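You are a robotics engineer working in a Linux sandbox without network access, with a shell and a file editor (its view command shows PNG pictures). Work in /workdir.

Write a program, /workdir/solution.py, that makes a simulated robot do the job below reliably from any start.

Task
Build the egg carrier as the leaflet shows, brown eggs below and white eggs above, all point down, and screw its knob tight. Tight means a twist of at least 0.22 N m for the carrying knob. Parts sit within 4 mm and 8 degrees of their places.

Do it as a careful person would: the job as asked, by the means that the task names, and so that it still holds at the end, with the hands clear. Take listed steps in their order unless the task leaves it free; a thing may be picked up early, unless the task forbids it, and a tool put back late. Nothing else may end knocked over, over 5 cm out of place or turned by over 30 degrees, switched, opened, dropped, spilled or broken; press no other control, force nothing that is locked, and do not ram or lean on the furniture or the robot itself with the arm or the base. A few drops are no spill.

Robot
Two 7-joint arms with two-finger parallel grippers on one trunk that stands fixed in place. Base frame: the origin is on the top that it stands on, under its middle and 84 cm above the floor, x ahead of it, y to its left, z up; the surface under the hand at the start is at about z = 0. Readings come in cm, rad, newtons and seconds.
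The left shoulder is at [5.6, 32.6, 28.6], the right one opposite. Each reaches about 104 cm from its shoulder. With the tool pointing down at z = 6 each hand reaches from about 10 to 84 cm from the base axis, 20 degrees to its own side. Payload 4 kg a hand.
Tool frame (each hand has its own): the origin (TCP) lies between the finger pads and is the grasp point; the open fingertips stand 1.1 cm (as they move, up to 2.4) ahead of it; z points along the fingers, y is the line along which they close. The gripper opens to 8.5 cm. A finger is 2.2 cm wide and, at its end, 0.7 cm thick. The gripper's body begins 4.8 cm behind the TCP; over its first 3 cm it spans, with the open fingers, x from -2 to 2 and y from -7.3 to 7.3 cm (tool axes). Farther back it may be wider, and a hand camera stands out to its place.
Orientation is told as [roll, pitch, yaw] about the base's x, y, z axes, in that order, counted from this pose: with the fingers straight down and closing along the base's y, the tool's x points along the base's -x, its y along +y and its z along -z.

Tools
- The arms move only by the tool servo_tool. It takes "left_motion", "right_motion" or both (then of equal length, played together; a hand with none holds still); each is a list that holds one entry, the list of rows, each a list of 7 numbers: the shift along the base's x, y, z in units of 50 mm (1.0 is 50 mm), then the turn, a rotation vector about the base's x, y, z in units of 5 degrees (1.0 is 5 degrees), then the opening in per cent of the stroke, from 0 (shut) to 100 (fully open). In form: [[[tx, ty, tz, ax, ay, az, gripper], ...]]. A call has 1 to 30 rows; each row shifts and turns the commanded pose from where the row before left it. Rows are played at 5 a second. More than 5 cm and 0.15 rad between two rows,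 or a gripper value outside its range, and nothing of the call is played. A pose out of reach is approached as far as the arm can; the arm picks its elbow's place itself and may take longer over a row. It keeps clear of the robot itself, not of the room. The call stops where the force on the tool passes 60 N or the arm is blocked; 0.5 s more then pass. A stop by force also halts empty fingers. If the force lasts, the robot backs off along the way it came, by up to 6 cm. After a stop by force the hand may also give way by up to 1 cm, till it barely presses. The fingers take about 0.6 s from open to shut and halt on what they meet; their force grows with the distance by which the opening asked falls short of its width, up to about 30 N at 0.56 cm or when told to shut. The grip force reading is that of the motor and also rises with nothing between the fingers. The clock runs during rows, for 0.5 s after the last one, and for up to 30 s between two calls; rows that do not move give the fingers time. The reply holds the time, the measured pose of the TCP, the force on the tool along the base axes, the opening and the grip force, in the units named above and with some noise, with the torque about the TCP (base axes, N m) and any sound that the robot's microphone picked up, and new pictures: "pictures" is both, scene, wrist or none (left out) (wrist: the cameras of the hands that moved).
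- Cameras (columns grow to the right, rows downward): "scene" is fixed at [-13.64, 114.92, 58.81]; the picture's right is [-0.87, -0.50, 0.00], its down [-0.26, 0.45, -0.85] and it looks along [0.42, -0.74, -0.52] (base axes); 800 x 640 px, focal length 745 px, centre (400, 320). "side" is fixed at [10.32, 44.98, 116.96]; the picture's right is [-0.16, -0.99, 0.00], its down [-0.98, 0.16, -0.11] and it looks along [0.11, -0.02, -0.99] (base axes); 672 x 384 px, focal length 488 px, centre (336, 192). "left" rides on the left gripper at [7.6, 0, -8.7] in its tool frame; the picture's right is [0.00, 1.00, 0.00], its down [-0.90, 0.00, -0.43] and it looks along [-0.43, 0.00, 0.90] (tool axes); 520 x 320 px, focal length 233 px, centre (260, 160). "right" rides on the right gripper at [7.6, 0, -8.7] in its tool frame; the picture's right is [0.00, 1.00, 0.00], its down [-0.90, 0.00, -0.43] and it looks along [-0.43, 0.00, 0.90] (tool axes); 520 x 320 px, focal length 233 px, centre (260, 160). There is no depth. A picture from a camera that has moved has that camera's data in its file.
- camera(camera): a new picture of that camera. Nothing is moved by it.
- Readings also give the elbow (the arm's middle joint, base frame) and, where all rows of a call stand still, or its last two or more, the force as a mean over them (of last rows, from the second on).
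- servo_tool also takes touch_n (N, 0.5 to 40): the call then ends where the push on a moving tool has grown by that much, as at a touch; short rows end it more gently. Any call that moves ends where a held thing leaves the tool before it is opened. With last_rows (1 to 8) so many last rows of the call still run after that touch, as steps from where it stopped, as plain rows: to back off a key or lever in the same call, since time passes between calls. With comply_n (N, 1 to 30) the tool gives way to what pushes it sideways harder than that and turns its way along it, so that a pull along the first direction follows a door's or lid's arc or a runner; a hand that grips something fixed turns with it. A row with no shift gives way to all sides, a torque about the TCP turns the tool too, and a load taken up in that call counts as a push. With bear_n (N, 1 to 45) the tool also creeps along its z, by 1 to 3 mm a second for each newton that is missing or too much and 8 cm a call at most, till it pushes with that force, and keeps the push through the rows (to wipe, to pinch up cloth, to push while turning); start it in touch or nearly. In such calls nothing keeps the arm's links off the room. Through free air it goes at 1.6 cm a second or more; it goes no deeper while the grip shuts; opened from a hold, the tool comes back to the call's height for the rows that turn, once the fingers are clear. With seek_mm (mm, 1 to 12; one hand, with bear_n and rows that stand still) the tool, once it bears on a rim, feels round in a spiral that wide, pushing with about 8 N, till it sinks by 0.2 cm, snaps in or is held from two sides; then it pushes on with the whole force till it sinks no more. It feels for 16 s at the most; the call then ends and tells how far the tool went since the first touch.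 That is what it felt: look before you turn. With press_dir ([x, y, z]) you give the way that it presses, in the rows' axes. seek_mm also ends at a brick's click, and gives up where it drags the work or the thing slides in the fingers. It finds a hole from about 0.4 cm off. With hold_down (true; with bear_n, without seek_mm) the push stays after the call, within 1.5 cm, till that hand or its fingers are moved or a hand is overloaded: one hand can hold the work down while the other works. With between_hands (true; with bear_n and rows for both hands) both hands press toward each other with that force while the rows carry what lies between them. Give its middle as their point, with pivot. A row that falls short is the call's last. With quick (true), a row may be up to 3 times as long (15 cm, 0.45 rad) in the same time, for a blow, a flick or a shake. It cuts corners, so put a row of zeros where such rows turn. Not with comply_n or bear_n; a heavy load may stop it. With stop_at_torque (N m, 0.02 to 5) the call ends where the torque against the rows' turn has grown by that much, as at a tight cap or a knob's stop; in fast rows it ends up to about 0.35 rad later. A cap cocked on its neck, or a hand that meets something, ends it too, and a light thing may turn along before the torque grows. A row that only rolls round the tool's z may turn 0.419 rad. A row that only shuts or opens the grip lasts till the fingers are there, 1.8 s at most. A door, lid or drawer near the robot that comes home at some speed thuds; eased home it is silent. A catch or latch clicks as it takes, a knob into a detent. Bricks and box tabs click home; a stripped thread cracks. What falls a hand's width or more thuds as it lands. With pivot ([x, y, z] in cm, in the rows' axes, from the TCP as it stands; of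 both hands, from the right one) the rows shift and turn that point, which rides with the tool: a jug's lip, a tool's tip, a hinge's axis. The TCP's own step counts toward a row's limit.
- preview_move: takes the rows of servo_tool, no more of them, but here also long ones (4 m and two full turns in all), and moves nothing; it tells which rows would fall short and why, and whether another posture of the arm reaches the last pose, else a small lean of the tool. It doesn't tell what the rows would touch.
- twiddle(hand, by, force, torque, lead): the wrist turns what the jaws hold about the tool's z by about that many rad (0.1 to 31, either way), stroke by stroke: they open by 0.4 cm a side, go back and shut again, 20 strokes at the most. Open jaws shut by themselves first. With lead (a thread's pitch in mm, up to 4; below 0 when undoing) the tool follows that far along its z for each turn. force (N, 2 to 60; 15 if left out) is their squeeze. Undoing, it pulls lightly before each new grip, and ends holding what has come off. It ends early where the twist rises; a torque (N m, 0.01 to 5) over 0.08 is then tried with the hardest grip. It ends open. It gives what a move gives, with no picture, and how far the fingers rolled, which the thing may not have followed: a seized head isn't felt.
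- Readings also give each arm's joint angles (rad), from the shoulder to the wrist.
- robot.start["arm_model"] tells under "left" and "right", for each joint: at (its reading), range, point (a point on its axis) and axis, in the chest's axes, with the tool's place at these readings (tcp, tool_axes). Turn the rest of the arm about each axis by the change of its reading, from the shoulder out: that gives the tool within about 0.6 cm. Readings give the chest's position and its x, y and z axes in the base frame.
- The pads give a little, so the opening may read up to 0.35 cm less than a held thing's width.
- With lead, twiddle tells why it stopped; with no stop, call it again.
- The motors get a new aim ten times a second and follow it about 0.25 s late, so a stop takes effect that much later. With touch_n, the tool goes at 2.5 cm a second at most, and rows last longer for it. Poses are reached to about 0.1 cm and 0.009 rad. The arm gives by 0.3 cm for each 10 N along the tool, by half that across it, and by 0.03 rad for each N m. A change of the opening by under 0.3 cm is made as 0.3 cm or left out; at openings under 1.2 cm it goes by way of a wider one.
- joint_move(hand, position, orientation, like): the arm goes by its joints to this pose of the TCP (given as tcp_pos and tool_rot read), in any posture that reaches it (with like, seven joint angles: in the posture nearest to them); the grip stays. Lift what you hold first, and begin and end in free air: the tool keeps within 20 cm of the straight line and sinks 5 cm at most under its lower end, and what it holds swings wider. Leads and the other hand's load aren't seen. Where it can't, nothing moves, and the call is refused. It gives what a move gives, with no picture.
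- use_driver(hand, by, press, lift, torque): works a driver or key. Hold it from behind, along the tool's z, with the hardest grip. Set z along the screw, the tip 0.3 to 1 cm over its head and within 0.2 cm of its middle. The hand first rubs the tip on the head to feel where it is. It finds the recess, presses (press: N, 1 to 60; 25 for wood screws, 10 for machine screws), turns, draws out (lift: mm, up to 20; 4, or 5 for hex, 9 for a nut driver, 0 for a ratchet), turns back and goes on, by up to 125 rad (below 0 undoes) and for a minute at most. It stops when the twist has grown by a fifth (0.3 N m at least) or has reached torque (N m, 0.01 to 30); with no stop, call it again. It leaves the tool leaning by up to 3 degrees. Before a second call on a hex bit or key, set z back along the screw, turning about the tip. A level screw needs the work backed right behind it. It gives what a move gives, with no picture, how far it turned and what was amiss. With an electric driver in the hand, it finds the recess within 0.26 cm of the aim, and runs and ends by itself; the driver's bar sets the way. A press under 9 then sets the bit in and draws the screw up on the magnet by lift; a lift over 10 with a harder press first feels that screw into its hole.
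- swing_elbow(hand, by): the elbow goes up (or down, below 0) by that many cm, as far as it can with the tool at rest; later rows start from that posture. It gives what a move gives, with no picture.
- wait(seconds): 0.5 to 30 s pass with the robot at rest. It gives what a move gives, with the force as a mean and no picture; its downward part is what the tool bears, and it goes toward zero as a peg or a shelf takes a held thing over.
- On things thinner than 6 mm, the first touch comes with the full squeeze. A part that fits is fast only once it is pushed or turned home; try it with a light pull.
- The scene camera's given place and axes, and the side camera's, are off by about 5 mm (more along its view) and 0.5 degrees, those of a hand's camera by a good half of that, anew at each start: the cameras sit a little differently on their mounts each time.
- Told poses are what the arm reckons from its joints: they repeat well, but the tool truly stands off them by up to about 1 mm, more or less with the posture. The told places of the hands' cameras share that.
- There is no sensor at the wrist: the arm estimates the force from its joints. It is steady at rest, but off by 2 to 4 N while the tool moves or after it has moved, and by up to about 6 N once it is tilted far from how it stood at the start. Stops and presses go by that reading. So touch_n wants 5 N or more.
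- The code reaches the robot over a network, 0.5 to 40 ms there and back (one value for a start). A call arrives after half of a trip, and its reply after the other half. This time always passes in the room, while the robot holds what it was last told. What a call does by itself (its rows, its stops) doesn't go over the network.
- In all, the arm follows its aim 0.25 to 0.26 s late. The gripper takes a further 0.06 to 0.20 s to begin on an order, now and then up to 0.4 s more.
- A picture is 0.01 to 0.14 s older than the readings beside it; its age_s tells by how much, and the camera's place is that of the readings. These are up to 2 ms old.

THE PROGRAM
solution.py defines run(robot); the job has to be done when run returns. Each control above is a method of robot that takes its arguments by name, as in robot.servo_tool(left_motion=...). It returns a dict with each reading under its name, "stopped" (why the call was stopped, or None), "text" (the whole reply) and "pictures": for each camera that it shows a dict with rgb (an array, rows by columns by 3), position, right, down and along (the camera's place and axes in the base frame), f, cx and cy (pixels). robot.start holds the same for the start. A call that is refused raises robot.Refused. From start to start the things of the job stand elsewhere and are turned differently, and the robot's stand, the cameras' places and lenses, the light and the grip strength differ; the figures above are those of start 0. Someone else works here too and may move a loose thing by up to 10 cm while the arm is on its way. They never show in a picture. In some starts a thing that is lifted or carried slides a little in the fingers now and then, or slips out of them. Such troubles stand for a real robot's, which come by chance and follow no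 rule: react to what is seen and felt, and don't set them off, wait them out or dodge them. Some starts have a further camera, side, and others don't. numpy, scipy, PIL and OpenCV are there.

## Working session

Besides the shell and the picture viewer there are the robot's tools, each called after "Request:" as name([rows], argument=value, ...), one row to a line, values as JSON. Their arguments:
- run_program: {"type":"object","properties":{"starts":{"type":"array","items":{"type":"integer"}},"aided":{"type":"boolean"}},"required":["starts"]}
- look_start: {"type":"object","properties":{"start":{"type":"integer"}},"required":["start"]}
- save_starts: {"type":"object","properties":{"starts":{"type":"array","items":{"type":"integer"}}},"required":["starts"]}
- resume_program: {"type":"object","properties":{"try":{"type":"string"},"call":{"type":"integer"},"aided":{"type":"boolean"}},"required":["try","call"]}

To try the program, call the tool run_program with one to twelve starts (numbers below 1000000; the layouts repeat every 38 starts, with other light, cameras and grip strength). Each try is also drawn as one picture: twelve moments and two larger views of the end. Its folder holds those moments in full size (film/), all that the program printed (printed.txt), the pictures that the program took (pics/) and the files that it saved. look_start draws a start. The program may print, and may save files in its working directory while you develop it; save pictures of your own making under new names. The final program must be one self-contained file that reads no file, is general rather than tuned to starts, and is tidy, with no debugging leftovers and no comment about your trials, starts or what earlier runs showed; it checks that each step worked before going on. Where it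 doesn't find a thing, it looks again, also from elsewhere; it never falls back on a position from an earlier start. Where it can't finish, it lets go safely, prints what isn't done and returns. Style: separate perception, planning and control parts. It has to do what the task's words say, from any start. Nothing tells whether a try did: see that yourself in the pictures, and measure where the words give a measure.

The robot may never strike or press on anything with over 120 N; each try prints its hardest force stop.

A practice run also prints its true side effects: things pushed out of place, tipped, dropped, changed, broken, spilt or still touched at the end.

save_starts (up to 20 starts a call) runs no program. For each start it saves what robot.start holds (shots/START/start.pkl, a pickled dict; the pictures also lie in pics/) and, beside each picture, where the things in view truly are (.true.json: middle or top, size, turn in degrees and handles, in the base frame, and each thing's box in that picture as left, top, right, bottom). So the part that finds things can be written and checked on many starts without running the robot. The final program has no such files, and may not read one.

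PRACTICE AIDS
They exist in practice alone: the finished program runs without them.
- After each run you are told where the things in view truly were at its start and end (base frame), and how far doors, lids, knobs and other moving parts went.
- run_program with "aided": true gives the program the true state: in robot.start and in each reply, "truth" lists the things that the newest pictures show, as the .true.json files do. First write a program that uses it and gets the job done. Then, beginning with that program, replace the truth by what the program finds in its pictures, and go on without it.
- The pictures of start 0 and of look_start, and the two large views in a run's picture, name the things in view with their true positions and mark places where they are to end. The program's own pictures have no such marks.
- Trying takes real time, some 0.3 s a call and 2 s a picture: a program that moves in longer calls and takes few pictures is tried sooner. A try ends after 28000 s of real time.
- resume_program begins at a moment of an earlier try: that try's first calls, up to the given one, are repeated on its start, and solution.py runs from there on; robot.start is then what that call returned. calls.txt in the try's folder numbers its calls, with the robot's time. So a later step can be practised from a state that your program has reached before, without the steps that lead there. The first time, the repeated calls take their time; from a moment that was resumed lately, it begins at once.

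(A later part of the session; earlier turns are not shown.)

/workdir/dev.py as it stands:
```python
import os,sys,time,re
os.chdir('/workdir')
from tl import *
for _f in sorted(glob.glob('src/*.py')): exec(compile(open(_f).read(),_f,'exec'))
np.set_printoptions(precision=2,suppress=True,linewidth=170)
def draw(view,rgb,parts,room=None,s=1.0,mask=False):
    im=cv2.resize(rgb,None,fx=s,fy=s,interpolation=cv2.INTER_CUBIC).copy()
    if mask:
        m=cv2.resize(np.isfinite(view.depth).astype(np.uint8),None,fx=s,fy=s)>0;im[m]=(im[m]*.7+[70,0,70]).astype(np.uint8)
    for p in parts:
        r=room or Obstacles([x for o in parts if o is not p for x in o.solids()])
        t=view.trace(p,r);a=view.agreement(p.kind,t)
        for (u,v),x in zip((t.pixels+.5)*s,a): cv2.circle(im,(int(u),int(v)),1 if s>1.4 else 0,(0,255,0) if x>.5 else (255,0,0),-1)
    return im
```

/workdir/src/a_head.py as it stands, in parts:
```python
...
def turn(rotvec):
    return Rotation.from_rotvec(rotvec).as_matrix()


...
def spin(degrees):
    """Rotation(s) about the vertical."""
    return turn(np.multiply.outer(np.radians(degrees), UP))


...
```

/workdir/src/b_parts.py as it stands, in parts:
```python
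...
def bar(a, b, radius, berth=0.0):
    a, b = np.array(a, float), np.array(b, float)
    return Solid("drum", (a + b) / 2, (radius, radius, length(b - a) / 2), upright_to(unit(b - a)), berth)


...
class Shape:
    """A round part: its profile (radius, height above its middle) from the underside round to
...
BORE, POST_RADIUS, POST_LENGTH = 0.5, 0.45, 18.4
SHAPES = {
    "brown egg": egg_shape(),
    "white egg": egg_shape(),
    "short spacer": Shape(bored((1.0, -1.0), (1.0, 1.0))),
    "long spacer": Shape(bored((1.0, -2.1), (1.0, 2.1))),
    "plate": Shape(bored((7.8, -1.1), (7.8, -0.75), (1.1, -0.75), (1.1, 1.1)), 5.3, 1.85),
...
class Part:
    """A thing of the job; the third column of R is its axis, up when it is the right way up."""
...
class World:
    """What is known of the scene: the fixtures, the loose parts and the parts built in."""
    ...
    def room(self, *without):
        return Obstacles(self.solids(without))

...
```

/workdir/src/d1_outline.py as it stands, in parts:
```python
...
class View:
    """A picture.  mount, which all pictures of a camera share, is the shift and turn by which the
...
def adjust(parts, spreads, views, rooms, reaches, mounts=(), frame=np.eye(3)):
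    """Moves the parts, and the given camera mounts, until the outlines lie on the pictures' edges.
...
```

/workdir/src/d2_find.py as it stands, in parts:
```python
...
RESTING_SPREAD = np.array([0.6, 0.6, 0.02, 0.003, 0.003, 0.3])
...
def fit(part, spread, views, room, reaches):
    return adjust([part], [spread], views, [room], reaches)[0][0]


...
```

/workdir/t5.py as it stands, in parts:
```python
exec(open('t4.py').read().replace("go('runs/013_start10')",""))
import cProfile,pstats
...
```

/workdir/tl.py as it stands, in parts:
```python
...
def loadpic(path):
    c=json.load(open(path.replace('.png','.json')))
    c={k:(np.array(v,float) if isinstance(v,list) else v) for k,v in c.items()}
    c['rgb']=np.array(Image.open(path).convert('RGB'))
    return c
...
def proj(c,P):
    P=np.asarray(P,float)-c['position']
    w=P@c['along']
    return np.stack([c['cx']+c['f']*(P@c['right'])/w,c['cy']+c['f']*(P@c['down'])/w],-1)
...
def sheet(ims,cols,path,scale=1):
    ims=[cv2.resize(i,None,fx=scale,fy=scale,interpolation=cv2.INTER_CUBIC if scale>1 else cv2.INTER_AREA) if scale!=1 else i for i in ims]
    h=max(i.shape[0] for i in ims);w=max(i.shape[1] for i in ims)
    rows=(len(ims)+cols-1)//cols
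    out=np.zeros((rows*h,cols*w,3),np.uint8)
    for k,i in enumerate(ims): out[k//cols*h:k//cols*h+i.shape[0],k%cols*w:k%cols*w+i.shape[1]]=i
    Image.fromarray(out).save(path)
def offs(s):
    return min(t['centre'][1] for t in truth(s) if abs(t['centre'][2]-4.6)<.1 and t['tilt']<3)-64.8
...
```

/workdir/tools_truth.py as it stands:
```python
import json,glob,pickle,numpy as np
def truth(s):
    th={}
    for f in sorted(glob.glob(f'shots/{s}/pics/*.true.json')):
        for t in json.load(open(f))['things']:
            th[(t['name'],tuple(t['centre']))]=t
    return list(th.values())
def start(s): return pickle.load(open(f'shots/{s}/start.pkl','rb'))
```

View /workdir/view/a.png

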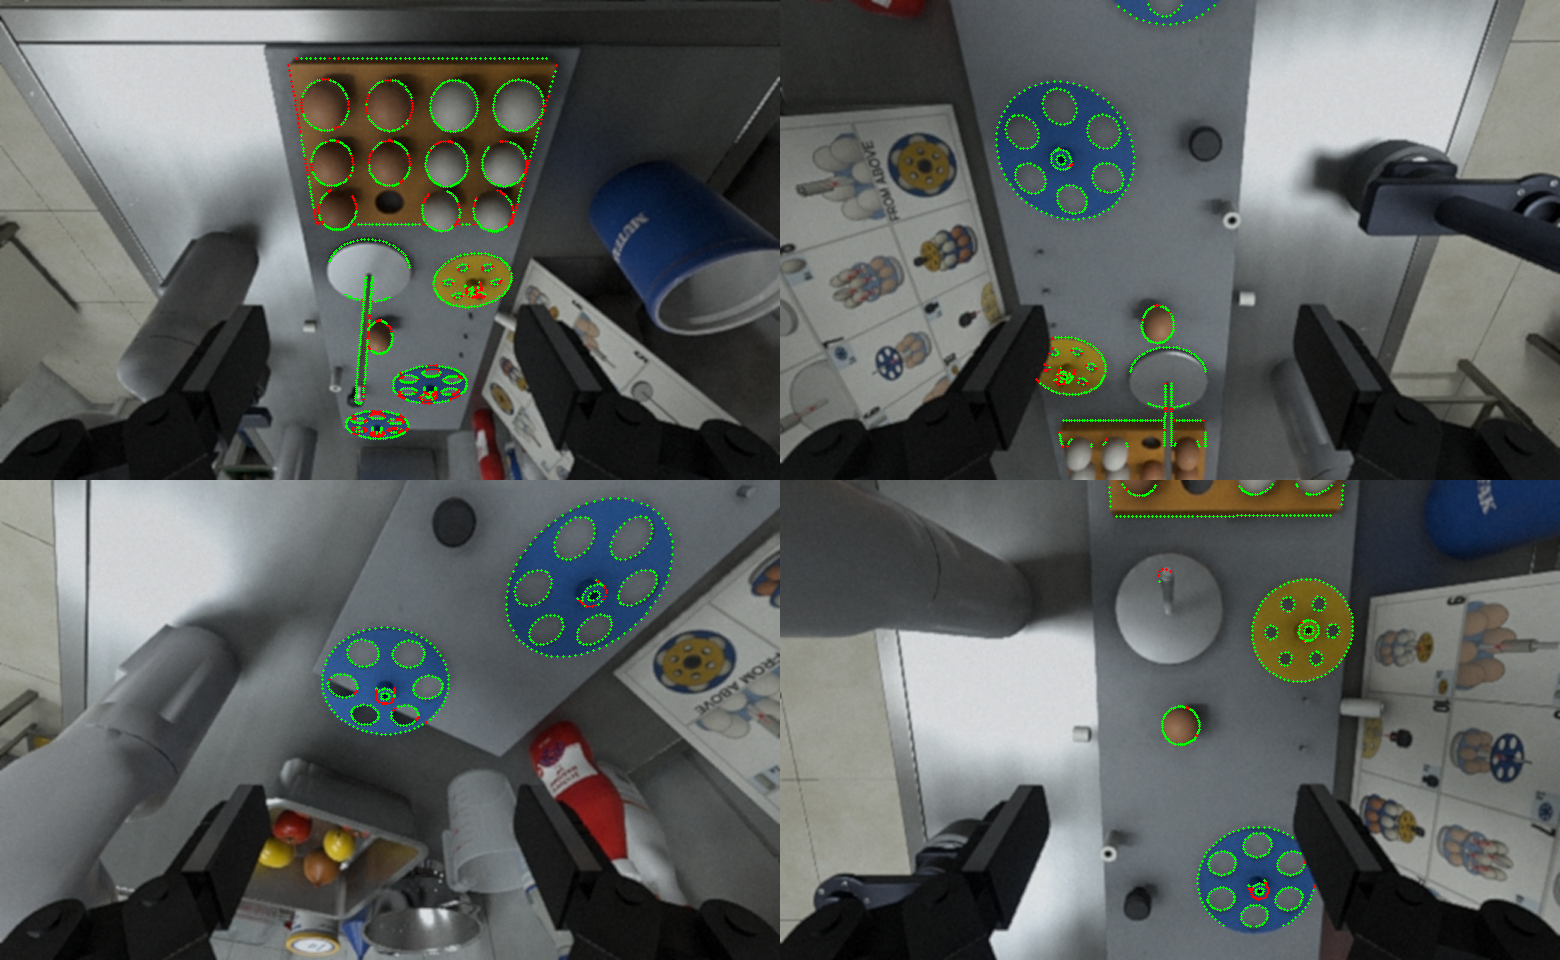

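Request:
run_program(starts=[39,40,41,45,47,50,58,63,65,67])

```text
start 39: the program crashed; ended at 0 s after 0 calls; force stops 0; side effects: none; picture: runs/014_start39/film.png
truly, at the start (base frame, cm): short spacer middle [38.2, 13.1, 2.4], turned -137.0 degrees; egg plate middle [38.5, -3.5, 2.5], turned -90.0 degrees; brown egg middle [24.0, 56.8, 4.6], turned -90.0 degrees; brown egg middle [24.0, 50.8, 4.6], turned -90.0 degrees; brown egg middle [36.3, 19.5, 4.2], turned 48.0 degrees; brown egg middle [30.0, 56.8, 4.6], turned -90.0 degrees; brown egg middle [30.0, 50.8, 4.6], turned -90.0 degrees; brown egg middle [30.0, 44.8, 4.6], turned -90.0 degrees; long spacer middle [30.7, 17.4, 3.5], turned 91.0 degrees; egg plate middle [17.3, 2.1, 2.4], turned -52.0 degrees; white egg middle [36.0, 56.8, 4.6], turned -90.0 degrees; white egg middle [36.0, 50.8, 4.6], turned -90.0 degrees; white egg middle [36.0, 44.8, 4.6], turned -90.0 degrees; white egg middle [42.0, 56.8, 4.6], turned -90.0 degrees; white egg middle [54.5, 49.1, 2.1], turned 156.0 degrees; white egg middle [42.0, 44.8, 4.6], turned -90.0 degrees
truly, at the end (base frame, cm): short spacer middle [38.2, 13.1, 2.4], turned -137.0 degrees; egg plate middle [38.5, -3.5, 2.5], turned -90.0 degrees; brown egg middle [24.0, 56.8, 4.6], turned -90.0 degrees; brown egg middle [24.0, 50.8, 4.6], turned -90.0 degrees; brown egg middle [36.3, 19.5, 4.2], turned 48.0 degrees; brown egg middle [30.0, 56.8, 4.6], turned -90.0 degrees; brown egg middle [30.0, 50.8, 4.6], turned -90.0 degrees; brown egg middle [30.0, 44.8, 4.6], turned -90.0 degrees; long spacer middle [30.7, 17.4, 3.5], turned 91.0 degrees; egg plate middle [17.3, 2.1, 2.4], turned -52.0 degrees; white egg middle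 [36.0, 56.8, 4.6], turned -90.0 degrees; white egg middle [36.0, 50.8, 4.6], turned -90.0 degrees; white egg middle [36.0, 44.8, 4.6], turned -90.0 degrees; white egg middle [42.0, 56.8, 4.6], turned -90.0 degrees; white egg middle [54.5, 49.1, 2.1], turned 156.0 degrees; white egg middle [42.0, 44.8, 4.6], turned -90.0 degrees
Traceback (most recent call last):
  File "solution.py", line 1249, in run
    Job(robot).go()
    ~~~~~~~~~~~~~^^
  File "solution.py", line 1234, in go
    self.world = World(find_tray(view))
                 ~~~~~^^^^^^^^^^^^^^^^^
  File "solution.py", line 310, in __init__
    self.tray, self.kitchen, self.stand = tray, Kitchen(tray), None
                                                ~~~~~~~^^^^^^
  File "solution.py", line 237, in __init__
    self.origin = tray.p * (1, 1, 0) - (6.0, 19.3, 0)
                  ^^^^^^
AttributeError: 'NoneType' object has no attribute 'p'

start 40: the program ran to its end; ended at 68 s after 22 calls; force stops 0; side effects: none; picture: runs/014_start40/film.png
truly, at the start (base frame, cm): short spacer middle [41.4, -11.1, 2.4], turned -47.0 degrees; egg plate middle [27.5, -3.6, 2.5], turned -145.0 degrees; brown egg middle [24.0, 46.8, 4.6], turned -90.0 degrees; brown egg middle [24.0, 40.8, 4.6], turned -90.0 degrees; brown egg middle [24.0, 34.8, 4.6], turned -90.0 degrees; brown egg middle [30.0, 46.8, 4.6], turned -90.0 degrees; brown egg middle [30.0, 40.8, 4.6], turned -90.0 degrees; brown egg middle [30.0, 34.8, 4.6], turned -90.0 degrees; long spacer middle [38.0, -21.8, 3.5], turned -103.0 degrees; egg plate middle [28.3, -37.5, 2.4], turned 98.0 degrees; white egg middle [36.0, 46.8, 4.6], turned -90.0 degrees; white egg middle [36.0, 40.8, 4.6], turned -90.0 degrees; white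 egg middle [36.0, 34.8, 4.6], turned -90.0 degrees; white egg middle [42.0, 46.8, 4.6], turned -90.0 degrees; white egg middle [59.3, 43.0, 2.3], turned 127.0 degrees; white egg middle [42.0, 34.8, 4.6], turned -90.0 degrees
truly, at the end (base frame, cm): short spacer middle [41.4, -11.1, 2.4], turned -47.0 degrees; egg plate middle [27.5, -3.6, 2.5], turned -145.0 degrees; brown egg middle [24.0, 46.8, 4.6], turned -90.0 degrees; brown egg middle [24.0, 40.8, 4.6], turned -90.0 degrees; brown egg middle [24.0, 34.8, 4.6], turned -90.0 degrees; brown egg middle [30.0, 46.8, 4.6], turned -90.0 degrees; brown egg middle [30.0, 40.8, 4.6], turned -90.0 degrees; brown egg middle [30.0, 34.8, 4.6], turned -90.0 degrees; long spacer middle [38.0, -21.8, 3.5], turned -103.0 degrees; egg plate middle [28.3, -37.5, 2.4], turned 98.0 degrees; white egg middle [36.0, 46.8, 4.6], turned -90.0 degrees; white egg middle [36.0, 40.8, 4.6], turned -90.0 degrees; white egg middle [36.0, 34.8, 4.6], turned -90.0 degrees; white egg middle [42.0, 46.8, 4.6], turned -90.0 degrees; white egg middle [59.3, 43.0, 2.3], turned 127.0 degrees; white egg middle [42.0, 34.8, 4.6], turned -90.0 degrees
['stopped', 'text', 'taken', 'pictures'] ['position', 'right', 'down', 'along', 'f', 'cx', 'cy', 'age_s', 'rgb']

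start 41: the program ran to its end; ended at 64 s after 21 calls; force stops 0; side effects: none; picture: runs/014_start41/film.png
truly, at the start (base frame, cm): short spacer middle [39.1, 57.5, 2.4], turned 162.0 degrees; egg plate middle [36.7, 43.8, 2.5], turned 9.0 degrees; brown egg middle [24.0, 96.8, 4.6], turned -90.0 degrees; brown egg middle [24.0, 90.8, 4.6], turned -90.0 degrees; brown egg middle [43.3, 74.6, 4.2], turned 68.0 degrees; brown egg middle [30.0, 96.8, 4.6], turned -90.0 degrees; brown egg middle [30.0, 90.8, 4.6], turned -90.0 degrees; brown egg middle [20.0, 58.8, 4.2], turned -164.0 degrees; long spacer middle [29.0, 61.3, 3.5], turned -60.0 degrees; egg plate middle [18.8, 17.3, 2.5], turned -92.0 degrees; white egg middle [36.0, 96.8, 4.6], turned -90.0 degrees; white egg middle [36.0, 90.8, 4.6], turned -90.0 degrees; white egg middle [36.0, 84.8, 4.6], turned -90.0 degrees; white egg middle [47.2, 67.5, 4.2], turned -8.0 degrees; white egg middle [42.0, 90.8, 4.6], turned -90.0 degrees; white egg middle [53.8, 95.8, 2.2], turned 63.0 degrees
truly, at the end (base frame, cm): short spacer middle [39.1, 57.5, 2.4], turned 162.0 degrees; egg plate middle [36.7, 43.8, 2.5], turned 9.0 degrees; brown egg middle [24.0, 96.8, 4.6], turned -90.0 degrees; brown egg middle [24.0, 90.8, 4.6], turned -90.0 degrees; brown egg middle [43.3, 74.6, 4.2], turned 68.0 degrees; brown egg middle [30.0, 96.8, 4.6], turned -90.0 degrees; brown egg middle [30.0, 90.8, 4.6], turned -90.0 degrees; brown egg middle [20.0, 58.8, 4.2], turned -164.0 degrees; long spacer middle [29.0, 61.3, 3.5], turned -60.0 degrees; egg plate middle [18.8, 17.3, 2.5], turned -92.0 degrees; white egg middle [36.0, 96.8, 4.6], turned -90.0 degrees; white egg middle [36.0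, 90.8, 4.6], turned -90.0 degrees; white egg middle [36.0, 84.8, 4.6], turned -90.0 degrees; white egg middle [47.2, 67.5, 4.2], turned -8.0 degrees; white egg middle [42.0, 90.8, 4.6], turned -90.0 degrees; white egg middle [53.8, 95.8, 2.2], turned 63.0 degrees
['stopped', 'text', 'taken', 'pictures'] ['position', 'right', 'down', 'along', 'f', 'cx', 'cy', 'age_s', 'rgb']

start 45: the program ran to its end; ended at 54 s after 23 calls; force stops 0; side effects: none; picture: runs/014_start45/film.png
truly, at the start (base frame, cm): short spacer middle [19.1, 24.3, 2.4], turned -29.0 degrees; egg plate middle [38.5, 16.5, 2.5], turned -90.0 degrees; brown egg middle [24.0, 76.8, 4.6], turned -90.0 degrees; brown egg middle [24.0, 70.8, 4.6], turned -90.0 degrees; brown egg middle [24.0, 64.8, 4.6], turned -90.0 degrees; brown egg middle [30.0, 76.8, 4.6], turned -90.0 degrees; brown egg middle [30.0, 70.8, 4.6], turned -90.0 degrees; brown egg middle [12.4, 72.1, 2.2], turned 104.0 degrees; long spacer middle [20.1, 11.6, 3.5], turned -24.0 degrees; egg plate middle [27.2, -6.6, 2.5], turned -86.0 degrees; white egg middle [36.0, 76.8, 4.6], turned -90.0 degrees; white egg middle [36.0, 70.8, 4.6], turned -90.0 degrees; white egg middle [36.0, 64.8, 4.6], turned -90.0 degrees; white egg middle [42.0, 76.8, 4.6], turned -90.0 degrees; white egg middle [42.0, 70.8, 4.6], turned -90.0 degrees; white egg middle [53.6, 67.5, 2.3], turned 118.0 degrees
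truly, at the end (base frame, cm): short spacer middle [19.1, 24.3, 2.4], turned -29.0 degrees; egg plate middle [38.5, 16.5, 2.5], turned -90.0 degrees; brown egg middle [24.0, 76.8, 4.6], turned -90.0 degrees; brown egg middle [24.0, 70.8, 4.6], turned -90.0 degrees; brown egg middle [24.0, 64.8, 4.6], turned -90.0 degrees; brown egg middle [30.0, 76.8, 4.6], turned -90.0 degrees; brown egg middle [30.0, 70.8, 4.6], turned -90.0 degrees; brown egg middle [12.4, 72.1, 2.2], turned 104.0 degrees; long spacer middle [20.1, 11.6, 3.5], turned -24.0 degrees; egg plate middle [27.2, -6.6, 2.5], turned -86.0 degrees; white egg middle [36.0, 76.8, 4.6], turned -90.0 degrees; white egg middle [36.0, 70.8, 4.6], turned -90.0 degrees; white egg middle [36.0, 64.8, 4.6], turned -90.0 degrees; white egg middle [42.0, 76.8, 4.6], turned -90.0 degrees; white egg middle [42.0, 70.8, 4.6], turned -90.0 degrees; white egg middle [53.6, 67.5, 2.3], turned 118.0 degrees
['stopped', 'text', 'taken', 'pictures'] ['position', 'right', 'down', 'along', 'f', 'cx', 'cy', 'age_s', 'rgb']

start 47: the program ran to its end; ended at 67 s after 21 calls; force stops 0; side effects: none; picture: runs/014_start47/film.png
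truly, at the start (base frame, cm): short spacer middle [15.9, 56.8, 1.0], turned 94.0 degrees; egg plate middle [40.6, 13.3, 2.5], turned 10.0 degrees; brown egg middle [24.0, 76.8, 4.6], turned -90.0 degrees; brown egg middle [24.0, 70.8, 4.6], turned -90.0 degrees; brown egg middle [18.3, 40.3, 4.2], turned -148.0 degrees; brown egg middle [30.0, 76.8, 4.6], turned -90.0 degrees; brown egg middle [30.0, 70.8, 4.6], turned -90.0 degrees; brown egg middle [30.0, 64.8, 4.6], turned -90.0 degrees; long spacer middle [29.2, 38.6, 3.5], turned -157.0 degrees; egg plate middle [19.1, -2.0, 2.5], turned -80.0 degrees; white egg middle [36.0, 76.8, 4.6], turned -90.0 degrees; white egg middle [36.0, 70.8, 4.6], turned -90.0 degrees; white egg middle [36.0, 64.8, 4.6], turned -90.0 degrees; white egg middle [42.0, 76.8, 4.6], turned -90.0 degrees; white egg middle [42.0, 70.8, 4.6], turned -90.0 degrees; white egg middle [42.0, 64.8, 4.6], turned -90.0 degrees
truly, at the end (base frame, cm): short spacer middle [15.9, 56.8, 1.0], turned 94.0 degrees; egg plate middle [40.6, 13.3, 2.5], turned 10.0 degrees; brown egg middle [24.0, 76.8, 4.6], turned -90.0 degrees; brown egg middle [24.0, 70.8, 4.6], turned -90.0 degrees; brown egg middle [18.3, 40.3, 4.2], turned -148.0 degrees; brown egg middle [30.0, 76.8, 4.6], turned -90.0 degrees; brown egg middle [30.0, 70.8, 4.6], turned -90.0 degrees; brown egg middle [30.0, 64.8, 4.6], turned -90.0 degrees; long spacer middle [29.2, 38.6, 3.5], turned -157.0 degrees; egg plate middle [19.1, -2.0, 2.5], turned -80.0 degrees; white egg middle [36.0, 76.8, 4.6], turned -90.0 degrees; white egg middle [36.0, 70.8, 4.6], turned -90.0 degrees; white egg middle [36.0, 64.8, 4.6], turned -90.0 degrees; white egg middle [42.0, 76.8, 4.6],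 turned -90.0 degrees; white egg middle [42.0, 70.8, 4.6], turned -90.0 degrees; white egg middle [42.0, 64.8, 4.6], turned -90.0 degrees
['stopped', 'text', 'taken', 'pictures'] ['position', 'right', 'down', 'along', 'f', 'cx', 'cy', 'age_s', 'rgb']

start 50: the program ran to its end; ended at 70 s after 23 calls; force stops 0; side effects: none; picture: runs/014_start50/film.png
truly, at the start (base frame, cm): short spacer middle [37.2, 21.6, 2.4], turned 50.0 degrees; egg plate middle [24.5, 14.8, 2.5], turned -6.0 degrees; brown egg middle [24.0, 66.8, 4.6], turned -90.0 degrees; brown egg middle [24.0, 60.8, 4.6], turned -90.0 degrees; brown egg middle [29.9, 29.5, 4.2], turned 22.0 degrees; brown egg middle [30.0, 66.8, 4.6], turned -90.0 degrees; brown egg middle [30.0, 60.8, 4.6], turned -90.0 degrees; brown egg middle [30.0, 54.8, 4.6], turned -90.0 degrees; long spacer middle [45.8, 10.1, 3.5], turned 71.0 degrees; egg plate middle [18.5, -9.7, 2.5], turned -62.0 degrees; white egg middle [36.0, 66.8, 4.6], turned -90.0 degrees; white egg middle [36.0, 60.8, 4.6], turned -90.0 degrees; white egg middle [36.0, 54.8, 4.6], turned -90.0 degrees; white egg middle [53.0, 51.7, 2.1], turned -84.0 degrees; white egg middle [42.0, 60.8, 4.6], turned -90.0 degrees; white egg middle [42.0, 54.8, 4.6], turned -90.0 degrees
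truly, at the end (base frame, cm): short spacer middle [37.2, 21.6, 2.4], turned 50.0 degrees; egg plate middle [24.5, 14.8, 2.5], turned -6.0 degrees; brown egg middle [24.0, 66.8, 4.6], turned -90.0 degrees; brown egg middle [24.0, 60.8, 4.6], turned -90.0 degrees; brown egg middle [29.9, 29.5, 4.2], turned 22.0 degrees; brown egg middle [30.0, 66.8, 4.6], turned -90.0 degrees; brown egg middle [30.0, 60.8, 4.6], turned -90.0 degrees; brown egg middle [30.0, 54.8, 4.6], turned -90.0 degrees; long spacer middle [45.8, 10.1, 3.5], turned 71.0 degrees; egg plate middle [18.5, -9.7, 2.5], turned -62.0 degrees; white egg middle [36.0, 66.8, 4.6], turned -90.0 degrees; white egg middle [36.0, 60.8, 4.6], turned -90.0 degrees; white egg middle [36.0, 54.8, 4.6], turned -90.0 degrees; white egg middle [53.0, 51.7, 2.1], turned -84.0 degrees; white egg middle [42.0, 60.8, 4.6], turned -90.0 degrees; white egg middle [42.0, 54.8, 4.6], turned -90.0 degrees
['stopped', 'text', 'taken', 'pictures'] ['position', 'right', 'down', 'along', 'f', 'cx', 'cy', 'age_s', 'rgb']

start 58: the program ran to its end; ended at 61 s after 24 calls; force stops 0; side effects: none; picture: runs/014_start58/film.png
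truly, at the start (base frame, cm): short spacer middle [33.6, 19.2, 2.4], turned -59.0 degrees; egg plate middle [22.4, 21.3, 2.5], turned -90.0 degrees; brown egg middle [8.5, 47.7, 2.1], turned -147.0 degrees; brown egg middle [24.0, 70.8, 4.6], turned -90.0 degrees; brown egg middle [24.0, 64.8, 4.6], turned -90.0 degrees; brown egg middle [30.0, 76.8, 4.6], turned -90.0 degrees; brown egg middle [30.0, 70.8, 4.6], turned -90.0 degrees; brown egg middle [30.0, 64.8, 4.6], turned -90.0 degrees; long spacer middle [44.3, 26.5, 3.5], turned -30.0 degrees; egg plate middle [21.3, 2.4, 2.5], turned -96.0 degrees; white egg middle [36.0, 76.8, 4.6], turned -90.0 degrees; white egg middle [55.0, 67.4, 2.3], turned -83.0 degrees; white egg middle [36.0, 64.8, 4.6], turned -90.0 degrees; white egg middle [42.0, 76.8, 4.6], turned -90.0 degrees; white egg middle [42.0, 70.8, 4.6], turned -90.0 degrees; white egg middle [42.0, 64.8, 4.6], turned -90.0 degrees
truly, at the end (base frame, cm): short spacer middle [33.6, 19.2, 2.4], turned -59.0 degrees; egg plate middle [22.4, 21.3, 2.5], turned -90.0 degrees; brown egg middle [8.5, 47.7, 2.1], turned -147.0 degrees; brown egg middle [24.0, 70.8, 4.6], turned -90.0 degrees; brown egg middle [24.0, 64.8, 4.6], turned -90.0 degrees; brown egg middle [30.0, 76.8, 4.6], turned -90.0 degrees; brown egg middle [30.0, 70.8, 4.6], turned -90.0 degrees; brown egg middle [30.0, 64.8, 4.6], turned -90.0 degrees; long spacer middle [44.3, 26.5, 3.5], turned -30.0 degrees; egg plate middle [21.3, 2.4, 2.5], turned -96.0 degrees; white egg middle [36.0, 76.8, 4.6], turned -90.0 degrees; white egg middle [55.0, 67.4, 2.3], turned -83.0 degrees; white egg middle [36.0, 64.8, 4.6], turned -90.0 degrees; white egg middle [42.0, 76.8, 4.6], turned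 -90.0 degrees; white egg middle [42.0, 70.8, 4.6], turned -90.0 degrees; white egg middle [42.0, 64.8, 4.6], turned -90.0 degrees
['stopped', 'text', 'taken', 'pictures'] ['position', 'right', 'down', 'along', 'f', 'cx', 'cy', 'age_s', 'rgb']

start 63: the program ran to its end; ended at 66 s after 22 calls; force stops 0; side effects: none; picture: runs/014_start63/film.png
truly, at the start (base frame, cm): short spacer middle [38.4, 35.8, 2.4], turned -17.0 degrees; egg plate middle [38.5, 16.5, 2.5], turned -90.0 degrees; brown egg middle [24.0, 76.8, 4.6], turned -90.0 degrees; brown egg middle [24.0, 70.8, 4.6], turned -90.0 degrees; brown egg middle [24.0, 64.8, 4.6], turned -90.0 degrees; brown egg middle [30.0, 76.8, 4.6], turned -90.0 degrees; brown egg middle [30.0, 70.8, 4.6], turned -90.0 degrees; brown egg middle [21.5, 31.3, 4.2], turned 7.0 degrees; long spacer middle [15.8, 41.6, 1.0], turned 90.0 degrees; egg plate middle [20.7, -5.6, 2.5], turned 133.0 degrees; white egg middle [36.0, 76.8, 4.6], turned -90.0 degrees; white egg middle [36.0, 70.8, 4.6], turned -90.0 degrees; white egg middle [36.0, 64.8, 4.6], turned -90.0 degrees; white egg middle [42.0, 76.8, 4.6], turned -90.0 degrees; white egg middle [42.0, 70.8, 4.6], turned -90.0 degrees; white egg middle [42.0, 64.8, 4.6], turned -90.0 degrees
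truly, at the end (base frame, cm): short spacer middle [38.4, 35.8, 2.4], turned -17.0 degrees; egg plate middle [38.5, 16.5, 2.5], turned -90.0 degrees; brown egg middle [24.0, 76.8, 4.6], turned -90.0 degrees; brown egg middle [24.0, 70.8, 4.6], turned -90.0 degrees; brown egg middle [24.0, 64.8, 4.6], turned -90.0 degrees; brown egg middle [30.0, 76.8, 4.6], turned -90.0 degrees; brown egg middle [30.0, 70.8, 4.6], turned -90.0 degrees; brown egg middle [21.5, 31.3, 4.2], turned 7.0 degrees; long spacer middle [15.8, 41.6, 1.0], turned 90.0 degrees; egg plate middle [20.7, -5.6, 2.5], turned 133.0 degrees; white egg middle [36.0, 76.8, 4.6], turned -90.0 degrees; white egg middle [36.0, 70.8, 4.6], turned -90.0 degrees; white egg middle [36.0, 64.8, 4.6], turned -90.0 degrees; white egg middle [42.0, 76.8, 4.6], turned -90.0 degrees; white egg middle [42.0, 70.8, 4.6], turned -90.0 degrees; white egg middle [42.0, 64.8, 4.6], turned -90.0 degrees
['stopped', 'text', 'taken', 'pictures'] ['position', 'right', 'down', 'along', 'f', 'cx', 'cy', 'age_s', 'rgb']

start 65: the program ran to its end; ended at 52 s after 21 calls; force stops 0; side effects: none; picture: runs/014_start65/film.png
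truly, at the start (base frame, cm): short spacer middle [45.8, 43.6, 2.4], turned -7.0 degrees; egg plate middle [22.8, 32.1, 2.5], turned 38.0 degrees; brown egg middle [24.0, 76.8, 4.6], turned -90.0 degrees; brown egg middle [24.0, 70.8, 4.6], turned -90.0 degrees; brown egg middle [12.6, 69.8, 2.2], turned 94.0 degrees; brown egg middle [30.0, 76.8, 4.6], turned -90.0 degrees; brown egg middle [7.2, 80.6, 2.3], turned -140.0 degrees; brown egg middle [11.7, 57.5, 2.1], turned 44.0 degrees; long spacer middle [39.6, 11.3, 3.5], turned 2.0 degrees; egg plate middle [22.0, 0.1, 2.5], turned -19.0 degrees; white egg middle [36.0, 76.8, 4.6], turned -90.0 degrees; white egg middle [36.0, 70.8, 4.6], turned -90.0 degrees; white egg middle [36.0, 64.8, 4.6], turned -90.0 degrees; white egg middle [42.0, 76.8, 4.6], turned -90.0 degrees; white egg middle [42.0, 70.8, 4.6], turned -90.0 degrees; white egg middle [42.0, 64.8, 4.6], turned -90.0 degrees
truly, at the end (base frame, cm): short spacer middle [45.8, 43.6, 2.4], turned -7.0 degrees; egg plate middle [22.8, 32.1, 2.5], turned 38.0 degrees; brown egg middle [24.0, 76.8, 4.6], turned -90.0 degrees; brown egg middle [24.0, 70.8, 4.6], turned -90.0 degrees; brown egg middle [12.6, 69.8, 2.2], turned 94.0 degrees; brown egg middle [30.0, 76.8, 4.6], turned -90.0 degrees; brown egg middle [7.2, 80.6, 2.3], turned -140.0 degrees; brown egg middle [11.7, 57.5, 2.1], turned 44.0 degrees; long spacer middle [39.6, 11.3, 3.5], turned 2.0 degrees; egg plate middle [22.0, 0.1, 2.5], turned -19.0 degrees; white egg middle [36.0, 76.8, 4.6], turned -90.0 degrees; white egg middle [36.0, 70.8, 4.6], turned -90.0 degrees; white egg middle [36.0, 64.8, 4.6], turned -90.0 degrees; white egg middle [42.0, 76.8, 4.6], turned -90.0 degrees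; white egg middle [42.0, 70.8, 4.6], turned -90.0 degrees; white egg middle [42.0, 64.8, 4.6], turned -90.0 degrees
['stopped', 'text', 'taken', 'pictures'] ['position', 'right', 'down', 'along', 'f', 'cx', 'cy', 'age_s', 'rgb']

start 67: the program ran to its end; ended at 68 s after 26 calls; force stops 0; side effects: none; picture: runs/014_start67/film.png
truly, at the start (base frame, cm): short spacer middle [46.5, 16.0, 2.4], turned -120.0 degrees; egg plate middle [20.7, 2.3, 2.5], turned 109.0 degrees; brown egg middle [12.6, 28.8, 2.1], turned 76.0 degrees; brown egg middle [24.0, 50.8, 4.6], turned -90.0 degrees; brown egg middle [24.0, 44.8, 4.6], turned -90.0 degrees; brown egg middle [30.0, 56.8, 4.6], turned -90.0 degrees; brown egg middle [30.0, 50.8, 4.6], turned -90.0 degrees; brown egg middle [29.3, 17.8, 4.2], turned 79.0 degrees; long spacer middle [38.4, -2.2, 3.5], turned 52.0 degrees; egg plate middle [24.9, -22.3, 2.5], turned -27.0 degrees; white egg middle [36.0, 56.8, 4.6], turned -90.0 degrees; white egg middle [57.1, 54.3, 2.3], turned 170.0 degrees; white egg middle [36.0, 44.8, 4.6], turned -90.0 degrees; white egg middle [42.0, 56.8, 4.6], turned -90.0 degrees; white egg middle [42.0, 50.8, 4.6], turned -90.0 degrees; white egg middle [42.0, 44.8, 4.6], turned -90.0 degrees
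truly, at the end (base frame, cm): short spacer middle [46.5, 16.0, 2.4], turned -120.0 degrees; egg plate middle [20.7, 2.3, 2.5], turned 109.0 degrees; brown egg middle [12.6, 28.8, 2.1], turned 76.0 degrees; brown egg middle [24.0, 50.8, 4.6], turned -90.0 degrees; brown egg middle [24.0, 44.8, 4.6], turned -90.0 degrees; brown egg middle [30.0, 56.8, 4.6], turned -90.0 degrees; brown egg middle [30.0, 50.8, 4.6], turned -90.0 degrees; brown egg middle [29.3, 17.8, 4.2], turned 79.0 degrees; long spacer middle [38.4, -2.2, 3.5], turned 52.0 degrees; egg plate middle [24.9, -22.3, 2.5], turned -27.0 degrees; white egg middle [36.0, 56.8, 4.6], turned -90.0 degrees; white egg middle [57.1, 54.3, 2.3], turned 170.0 degrees; white egg middle [36.0, 44.8, 4.6], turned -90.0 degrees; white egg middle [42.0, 56.8, 4.6], turned -90.0 degrees; white egg middle [42.0, 50.8, 4.6], turned -90.0 degrees; white egg middle [42.0, 44.8, 4.6], turned -90.0 degrees
['stopped', 'text', 'taken', 'pictures'] ['position', 'right', 'down', 'along', 'f', 'cx', 'cy', 'age_s', 'rgb']
```

```bash
cd /workdir && ls runs/014_start39/pics; python -c "
from tl import *
ims=[cv2.resize(loadpic('runs/014_start39/pics/000_scene.png')['rgb'],(400,320))]
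for s in (40,41,45,47,50,58,63,65,67):
    fs=sorted(glob.glob(f'runs/014_start{s}/pics/*left.png'))[1:]
    ims.append(loadpic(fs[-1])['rgb']);print(s,len(fs),end=';')
ims+= [loadpic(sorted(glob.glob(f'runs/014_start{s}/pics/*left.png'))[2])['rgb'] for s in (47,63)]
sheet(ims,3,'view/a.png',1)
"
```

```text
000_left.json
000_left.png
000_right.json
000_right.png
000_scene.json
000_scene.png
000_side.json
000_side.png
40 8;41 8;45 8;47 8;50 8;58 8;63 8;65 8;67 8;
```

View /workdir/view/a.png

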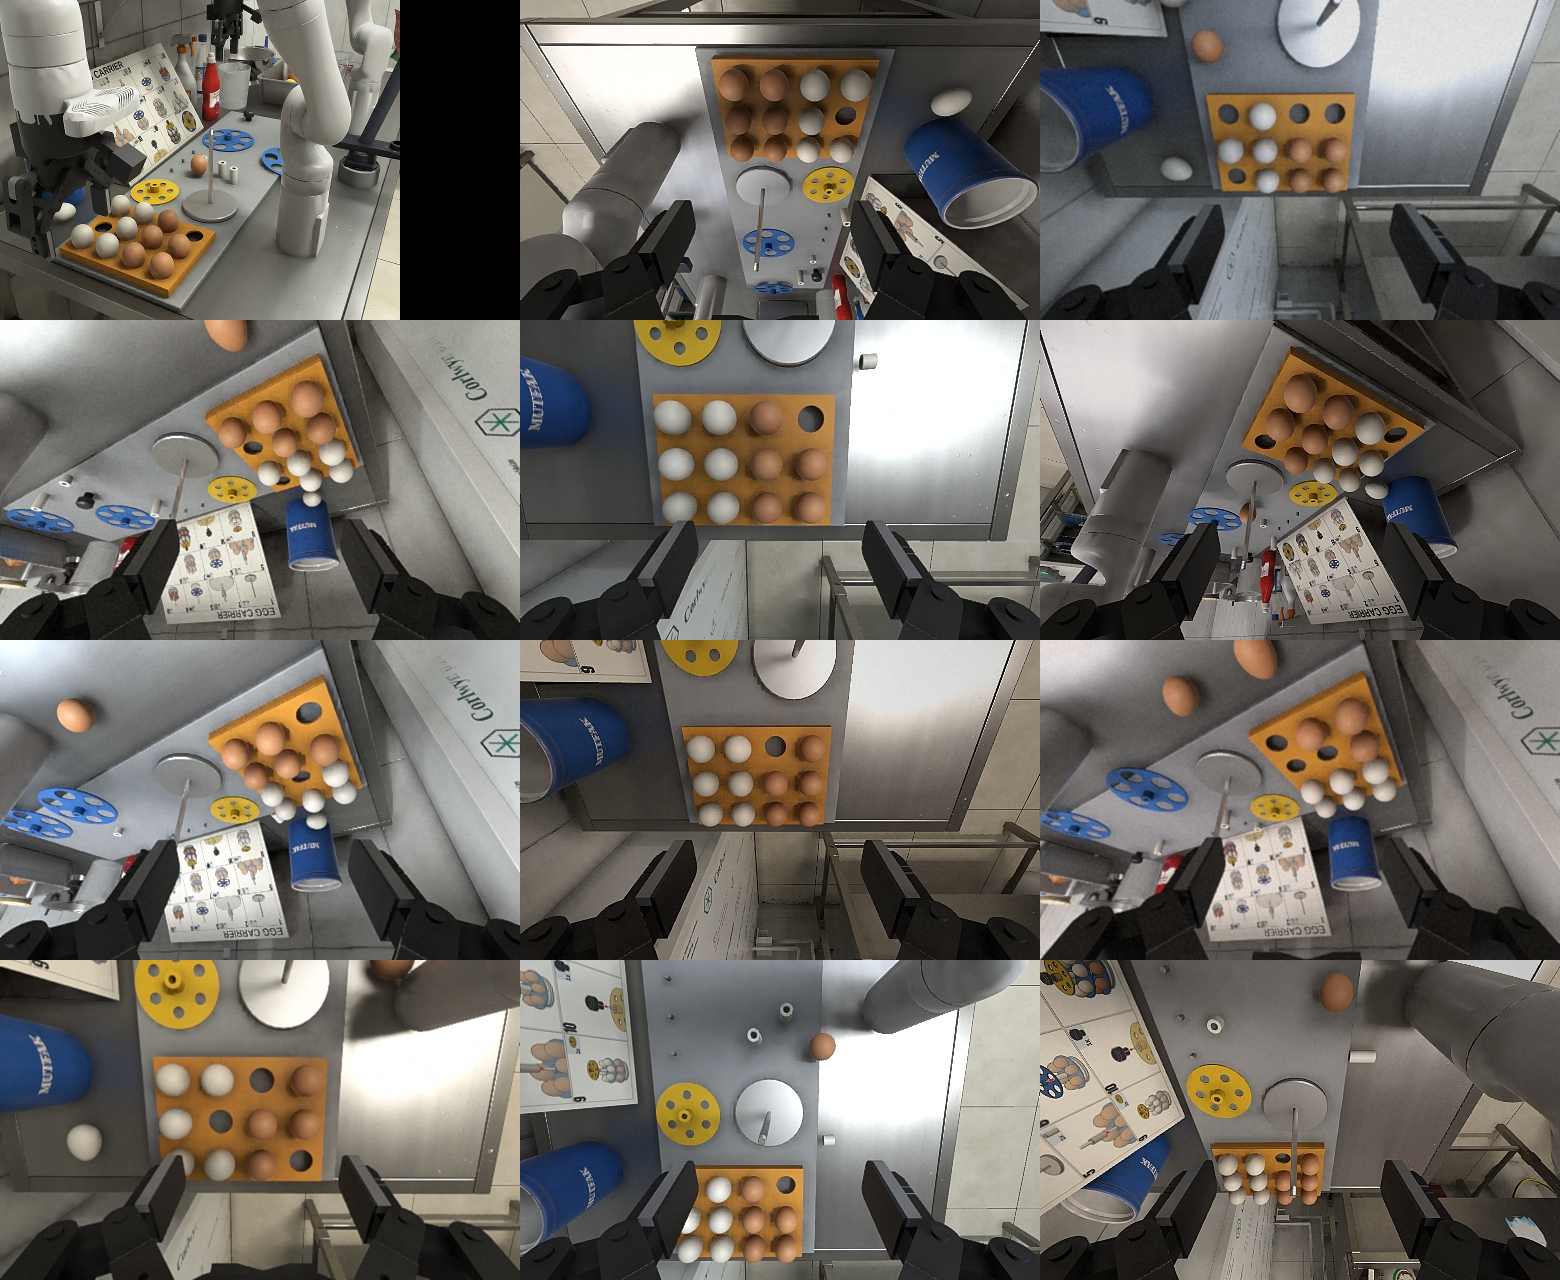

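```bash
cd /workdir && cat > t6.py <<'EOF'
from dev import *
def crop(c,P,cm,px=380):
    u,v=proj(c,P);d=(np.array(P)-c['position'])@c['along'];r=cm*c['f']/d
    M=np.array([[2*r/px,0,u-r-.5],[0,2*r/px,v-r-.5]])
    return cv2.warpAffine(c['rgb'],M,(px,px),flags=cv2.INTER_CUBIC|cv2.WARP_INVERSE_MAP)
if __name__=='__main__':
    ims=[]
    c=loadpic('runs/014_start63/pics/000_scene.png');ims+=[crop(c,[27,51.5,3],8),crop(c,[27,51.5,20],3)]
    fs=sorted(glob.glob('runs/014_start63/pics/*left.png'))
    ims+=[crop(loadpic(fs[2]),[27,51.5,3],8),crop(loadpic(fs[1]),[27,51.5,3],8)]
    fs=sorted(glob.glob('runs/011_start76/pics/*left.png'))[1:];print(len(fs))
    for f in fs[:8]:
        c=loadpic(f);ims.append(cv2.resize(c['rgb'][100:300,160:360],(380,380),interpolation=cv2.INTER_CUBIC))
    sheet([np.clip((i/255.)**.7*255,0,255).astype(np.uint8) for i in ims],4,'view/a.png')
EOF
python t6.py
```

```text
11
```

View /workdir/view/a.png

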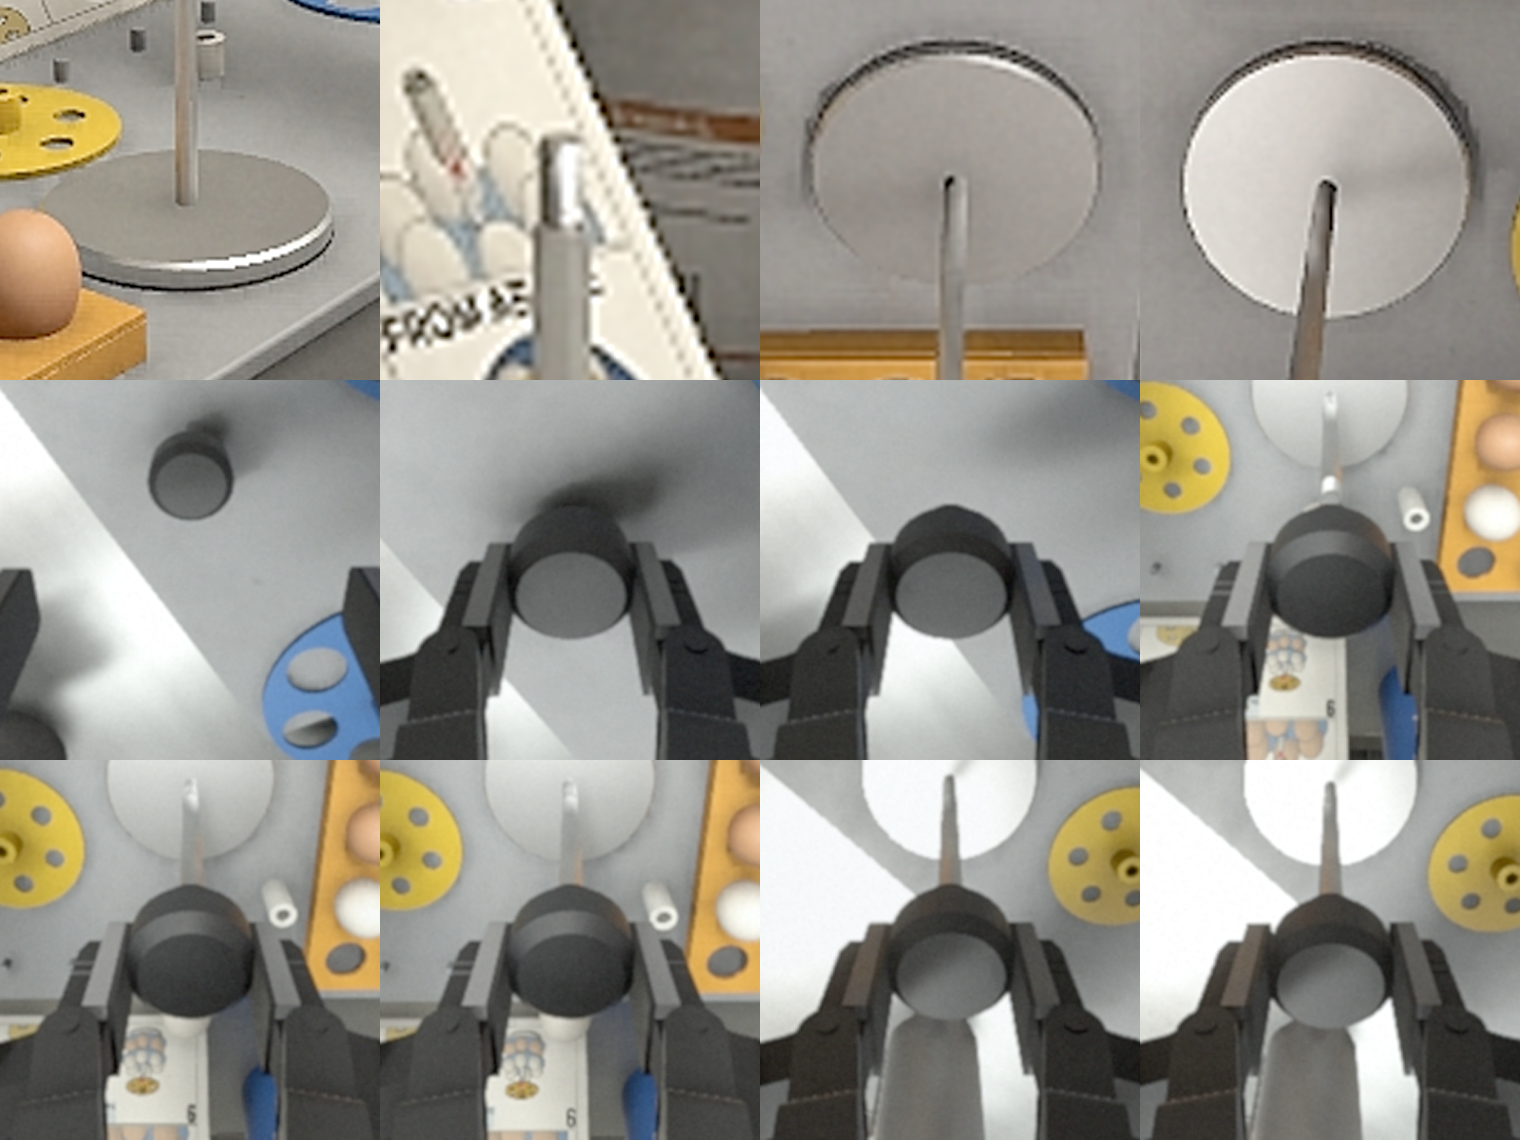

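```bash
cd /workdir && cat > sv.py <<'EOF'
from dev import *
RUNS={10:'runs/013_start10',**{s:f'runs/014_start{s}' for s in (40,41,45,47,50,58,63,65,67)}}
COL=[bar((5.6,32.6,0),(5.6,32.6,30),5.5)]
def load(s):
    pics=[loadpic(f) for f in sorted(glob.glob(RUNS[s]+'/pics/*left.png'))[1:9]]
    m=np.zeros(6);return pics,[View(p,m,COL,8.5) for p in pics],m
def true_parts(s):
    out=[]
    for t in truth(s%38):
        k=t['name'].replace('egg plate','plate');y,ti=np.radians(t['yaw']),np.radians(t['tilt'])
        out.append(Part(k,np.array(t['centre'],float),spin(t['yaw'])@turn(ti*X) if k!='plate' or ti>0.01 else spin(t['yaw'])))
    return out
def true_world(s):
    o=offs(s%38);w=World(Part('tray',np.array([33,70.8+o,2.4])));w.stand=Part('stand',np.array([27,51.5+o,2.]))
    w.loose=[p for p in true_parts(s) if p.lean<3];return w
def calibrated(s):
    pics,views,m=load(s);w=true_world(s);ps=[w.tray]+w.loose
    sp=[np.array([.3,.3,.02,.002,.002,.02])]*len(ps)
    new,_=adjust(ps,sp,views,[w.room(p) for p in ps],(.6,.4,.25,.15,.15),[m])
    off=np.mean([b.p-a.p for a,b in zip(ps,new)],0)
    for a,b in zip(ps,new): a.p,a.R=b.p,b.R
    return pics,views,m,w,off
EOF
cat > t7.py <<'EOF'
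from sv import *
rod=((POST_RADIUS, 0.6), (POST_RADIUS, 17.2),(0.4, 17.2), (0.4, 18.9), (0.3, 0.6 + POST_LENGTH), (0, 0.6 + POST_LENGTH))
V={'old':SHAPES['stand'].profile,'rod':((0,-.6),(.45,-.6))+rod,'c5.8':((0,-.6),(5.8,-.6),(5.8,.6))+rod,'c6':((0,-.6),(6,-.6),(6,.6))+rod,'cone5.75':((0,-.6),(6.,-.6),(5.75,.6))+rod}
for s in RUNS:
    pics,views,m,w,off=calibrated(s);o=f'{s} m{m[:3]} off{off[:2]}'
    for k,pr in V.items():
        SHAPES['stand']=Shape(pr);f=fit(w.stand,RESTING_SPREAD*(1,1,1,.1,.1,1),views,w.room(w.stand),(.4,.25,.15,.1,.1));o+=f' {k}{(f.p-w.stand.p-off)[:2]}'
    print(o)
EOF
python t7.py
```

```text
10 m[ 0.07 -0.23  0.04] off[-0.05 -0.07] old[-0.06 -0.15] rod[-0.07 -0.26] c5.8[-0.06  0.21] c6[-0.07  0.01] cone5.75[-0.05  0.32]
40 m[ 0.35 -0.17 -0.49] off[ 0.1  -0.05] old[0.01 0.05] rod[0.01 0.04] c5.8[0.01 0.04] c6[0.01 0.03] cone5.75[0.01 0.05]
41 m[-0.41 -0.23  0.31] off[0.03 0.02] old[-0.02 -0.03] rod[-0.02 -0.02] c5.8[-0.03 -0.02] c6[-0.01 -0.01] cone5.75[-0.02 -0.03]
45 m[-0.04  0.02  0.06] off[-0.09 -0.09] old[-0.03  0.03] rod[-0.03  0.05] c5.8[-0.03  0.05] c6[-0.03  0.03] cone5.75[-0.03  0.04]
47 m[ 0.05 -0.07  0.23] off[ 0.16 -0.02] old[-0.01 -0.02] rod[-0.01 -0.01] c5.8[-0.01 -0.03] c6[-0.01 -0.01] cone5.75[-0.01 -0.03]
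50 m[ 0.03 -0.17  0.13] off[-0.01 -0.08] old[-0.03  0.08] rod[-0.02  0.  ] c5.8[-0.02  0.04] c6[-0.02  0.01] cone5.75[-0.03  0.24]
58 m[-0.25  0.06  0.51] off[ 0.07 -0.  ] old[-0.04 -0.2 ] rod[-0.05 -0.13] c5.8[-0.05 -0.13] c6[-0.05 -0.1 ] cone5.75[-0.04 -0.22]
63 m[-0.03  0.07  0.15] off[-0.18 -0.1 ] old[-0.02 -0.06] rod[-0.02 -0.05] c5.8[-0.03 -0.05] c6[ 0.   -0.03] cone5.75[-0.03 -0.07]
65 m[-0.18 -0.01 -0.39] off[ 0.05 -0.02] old[0.01 0.02] rod[-0.    0.02] c5.8[-0.01  0.02] c6[-0.01  0.04] cone5.75[ 0.01 -0.  ]
67 m[-0.14  0.08 -0.66] off[0.01 0.01] old[-0.   -0.14] rod[-0.03 -0.45] c5.8[0.01 0.31] c6[-0.01  0.02] cone5.75[ 0.   -0.13]
```

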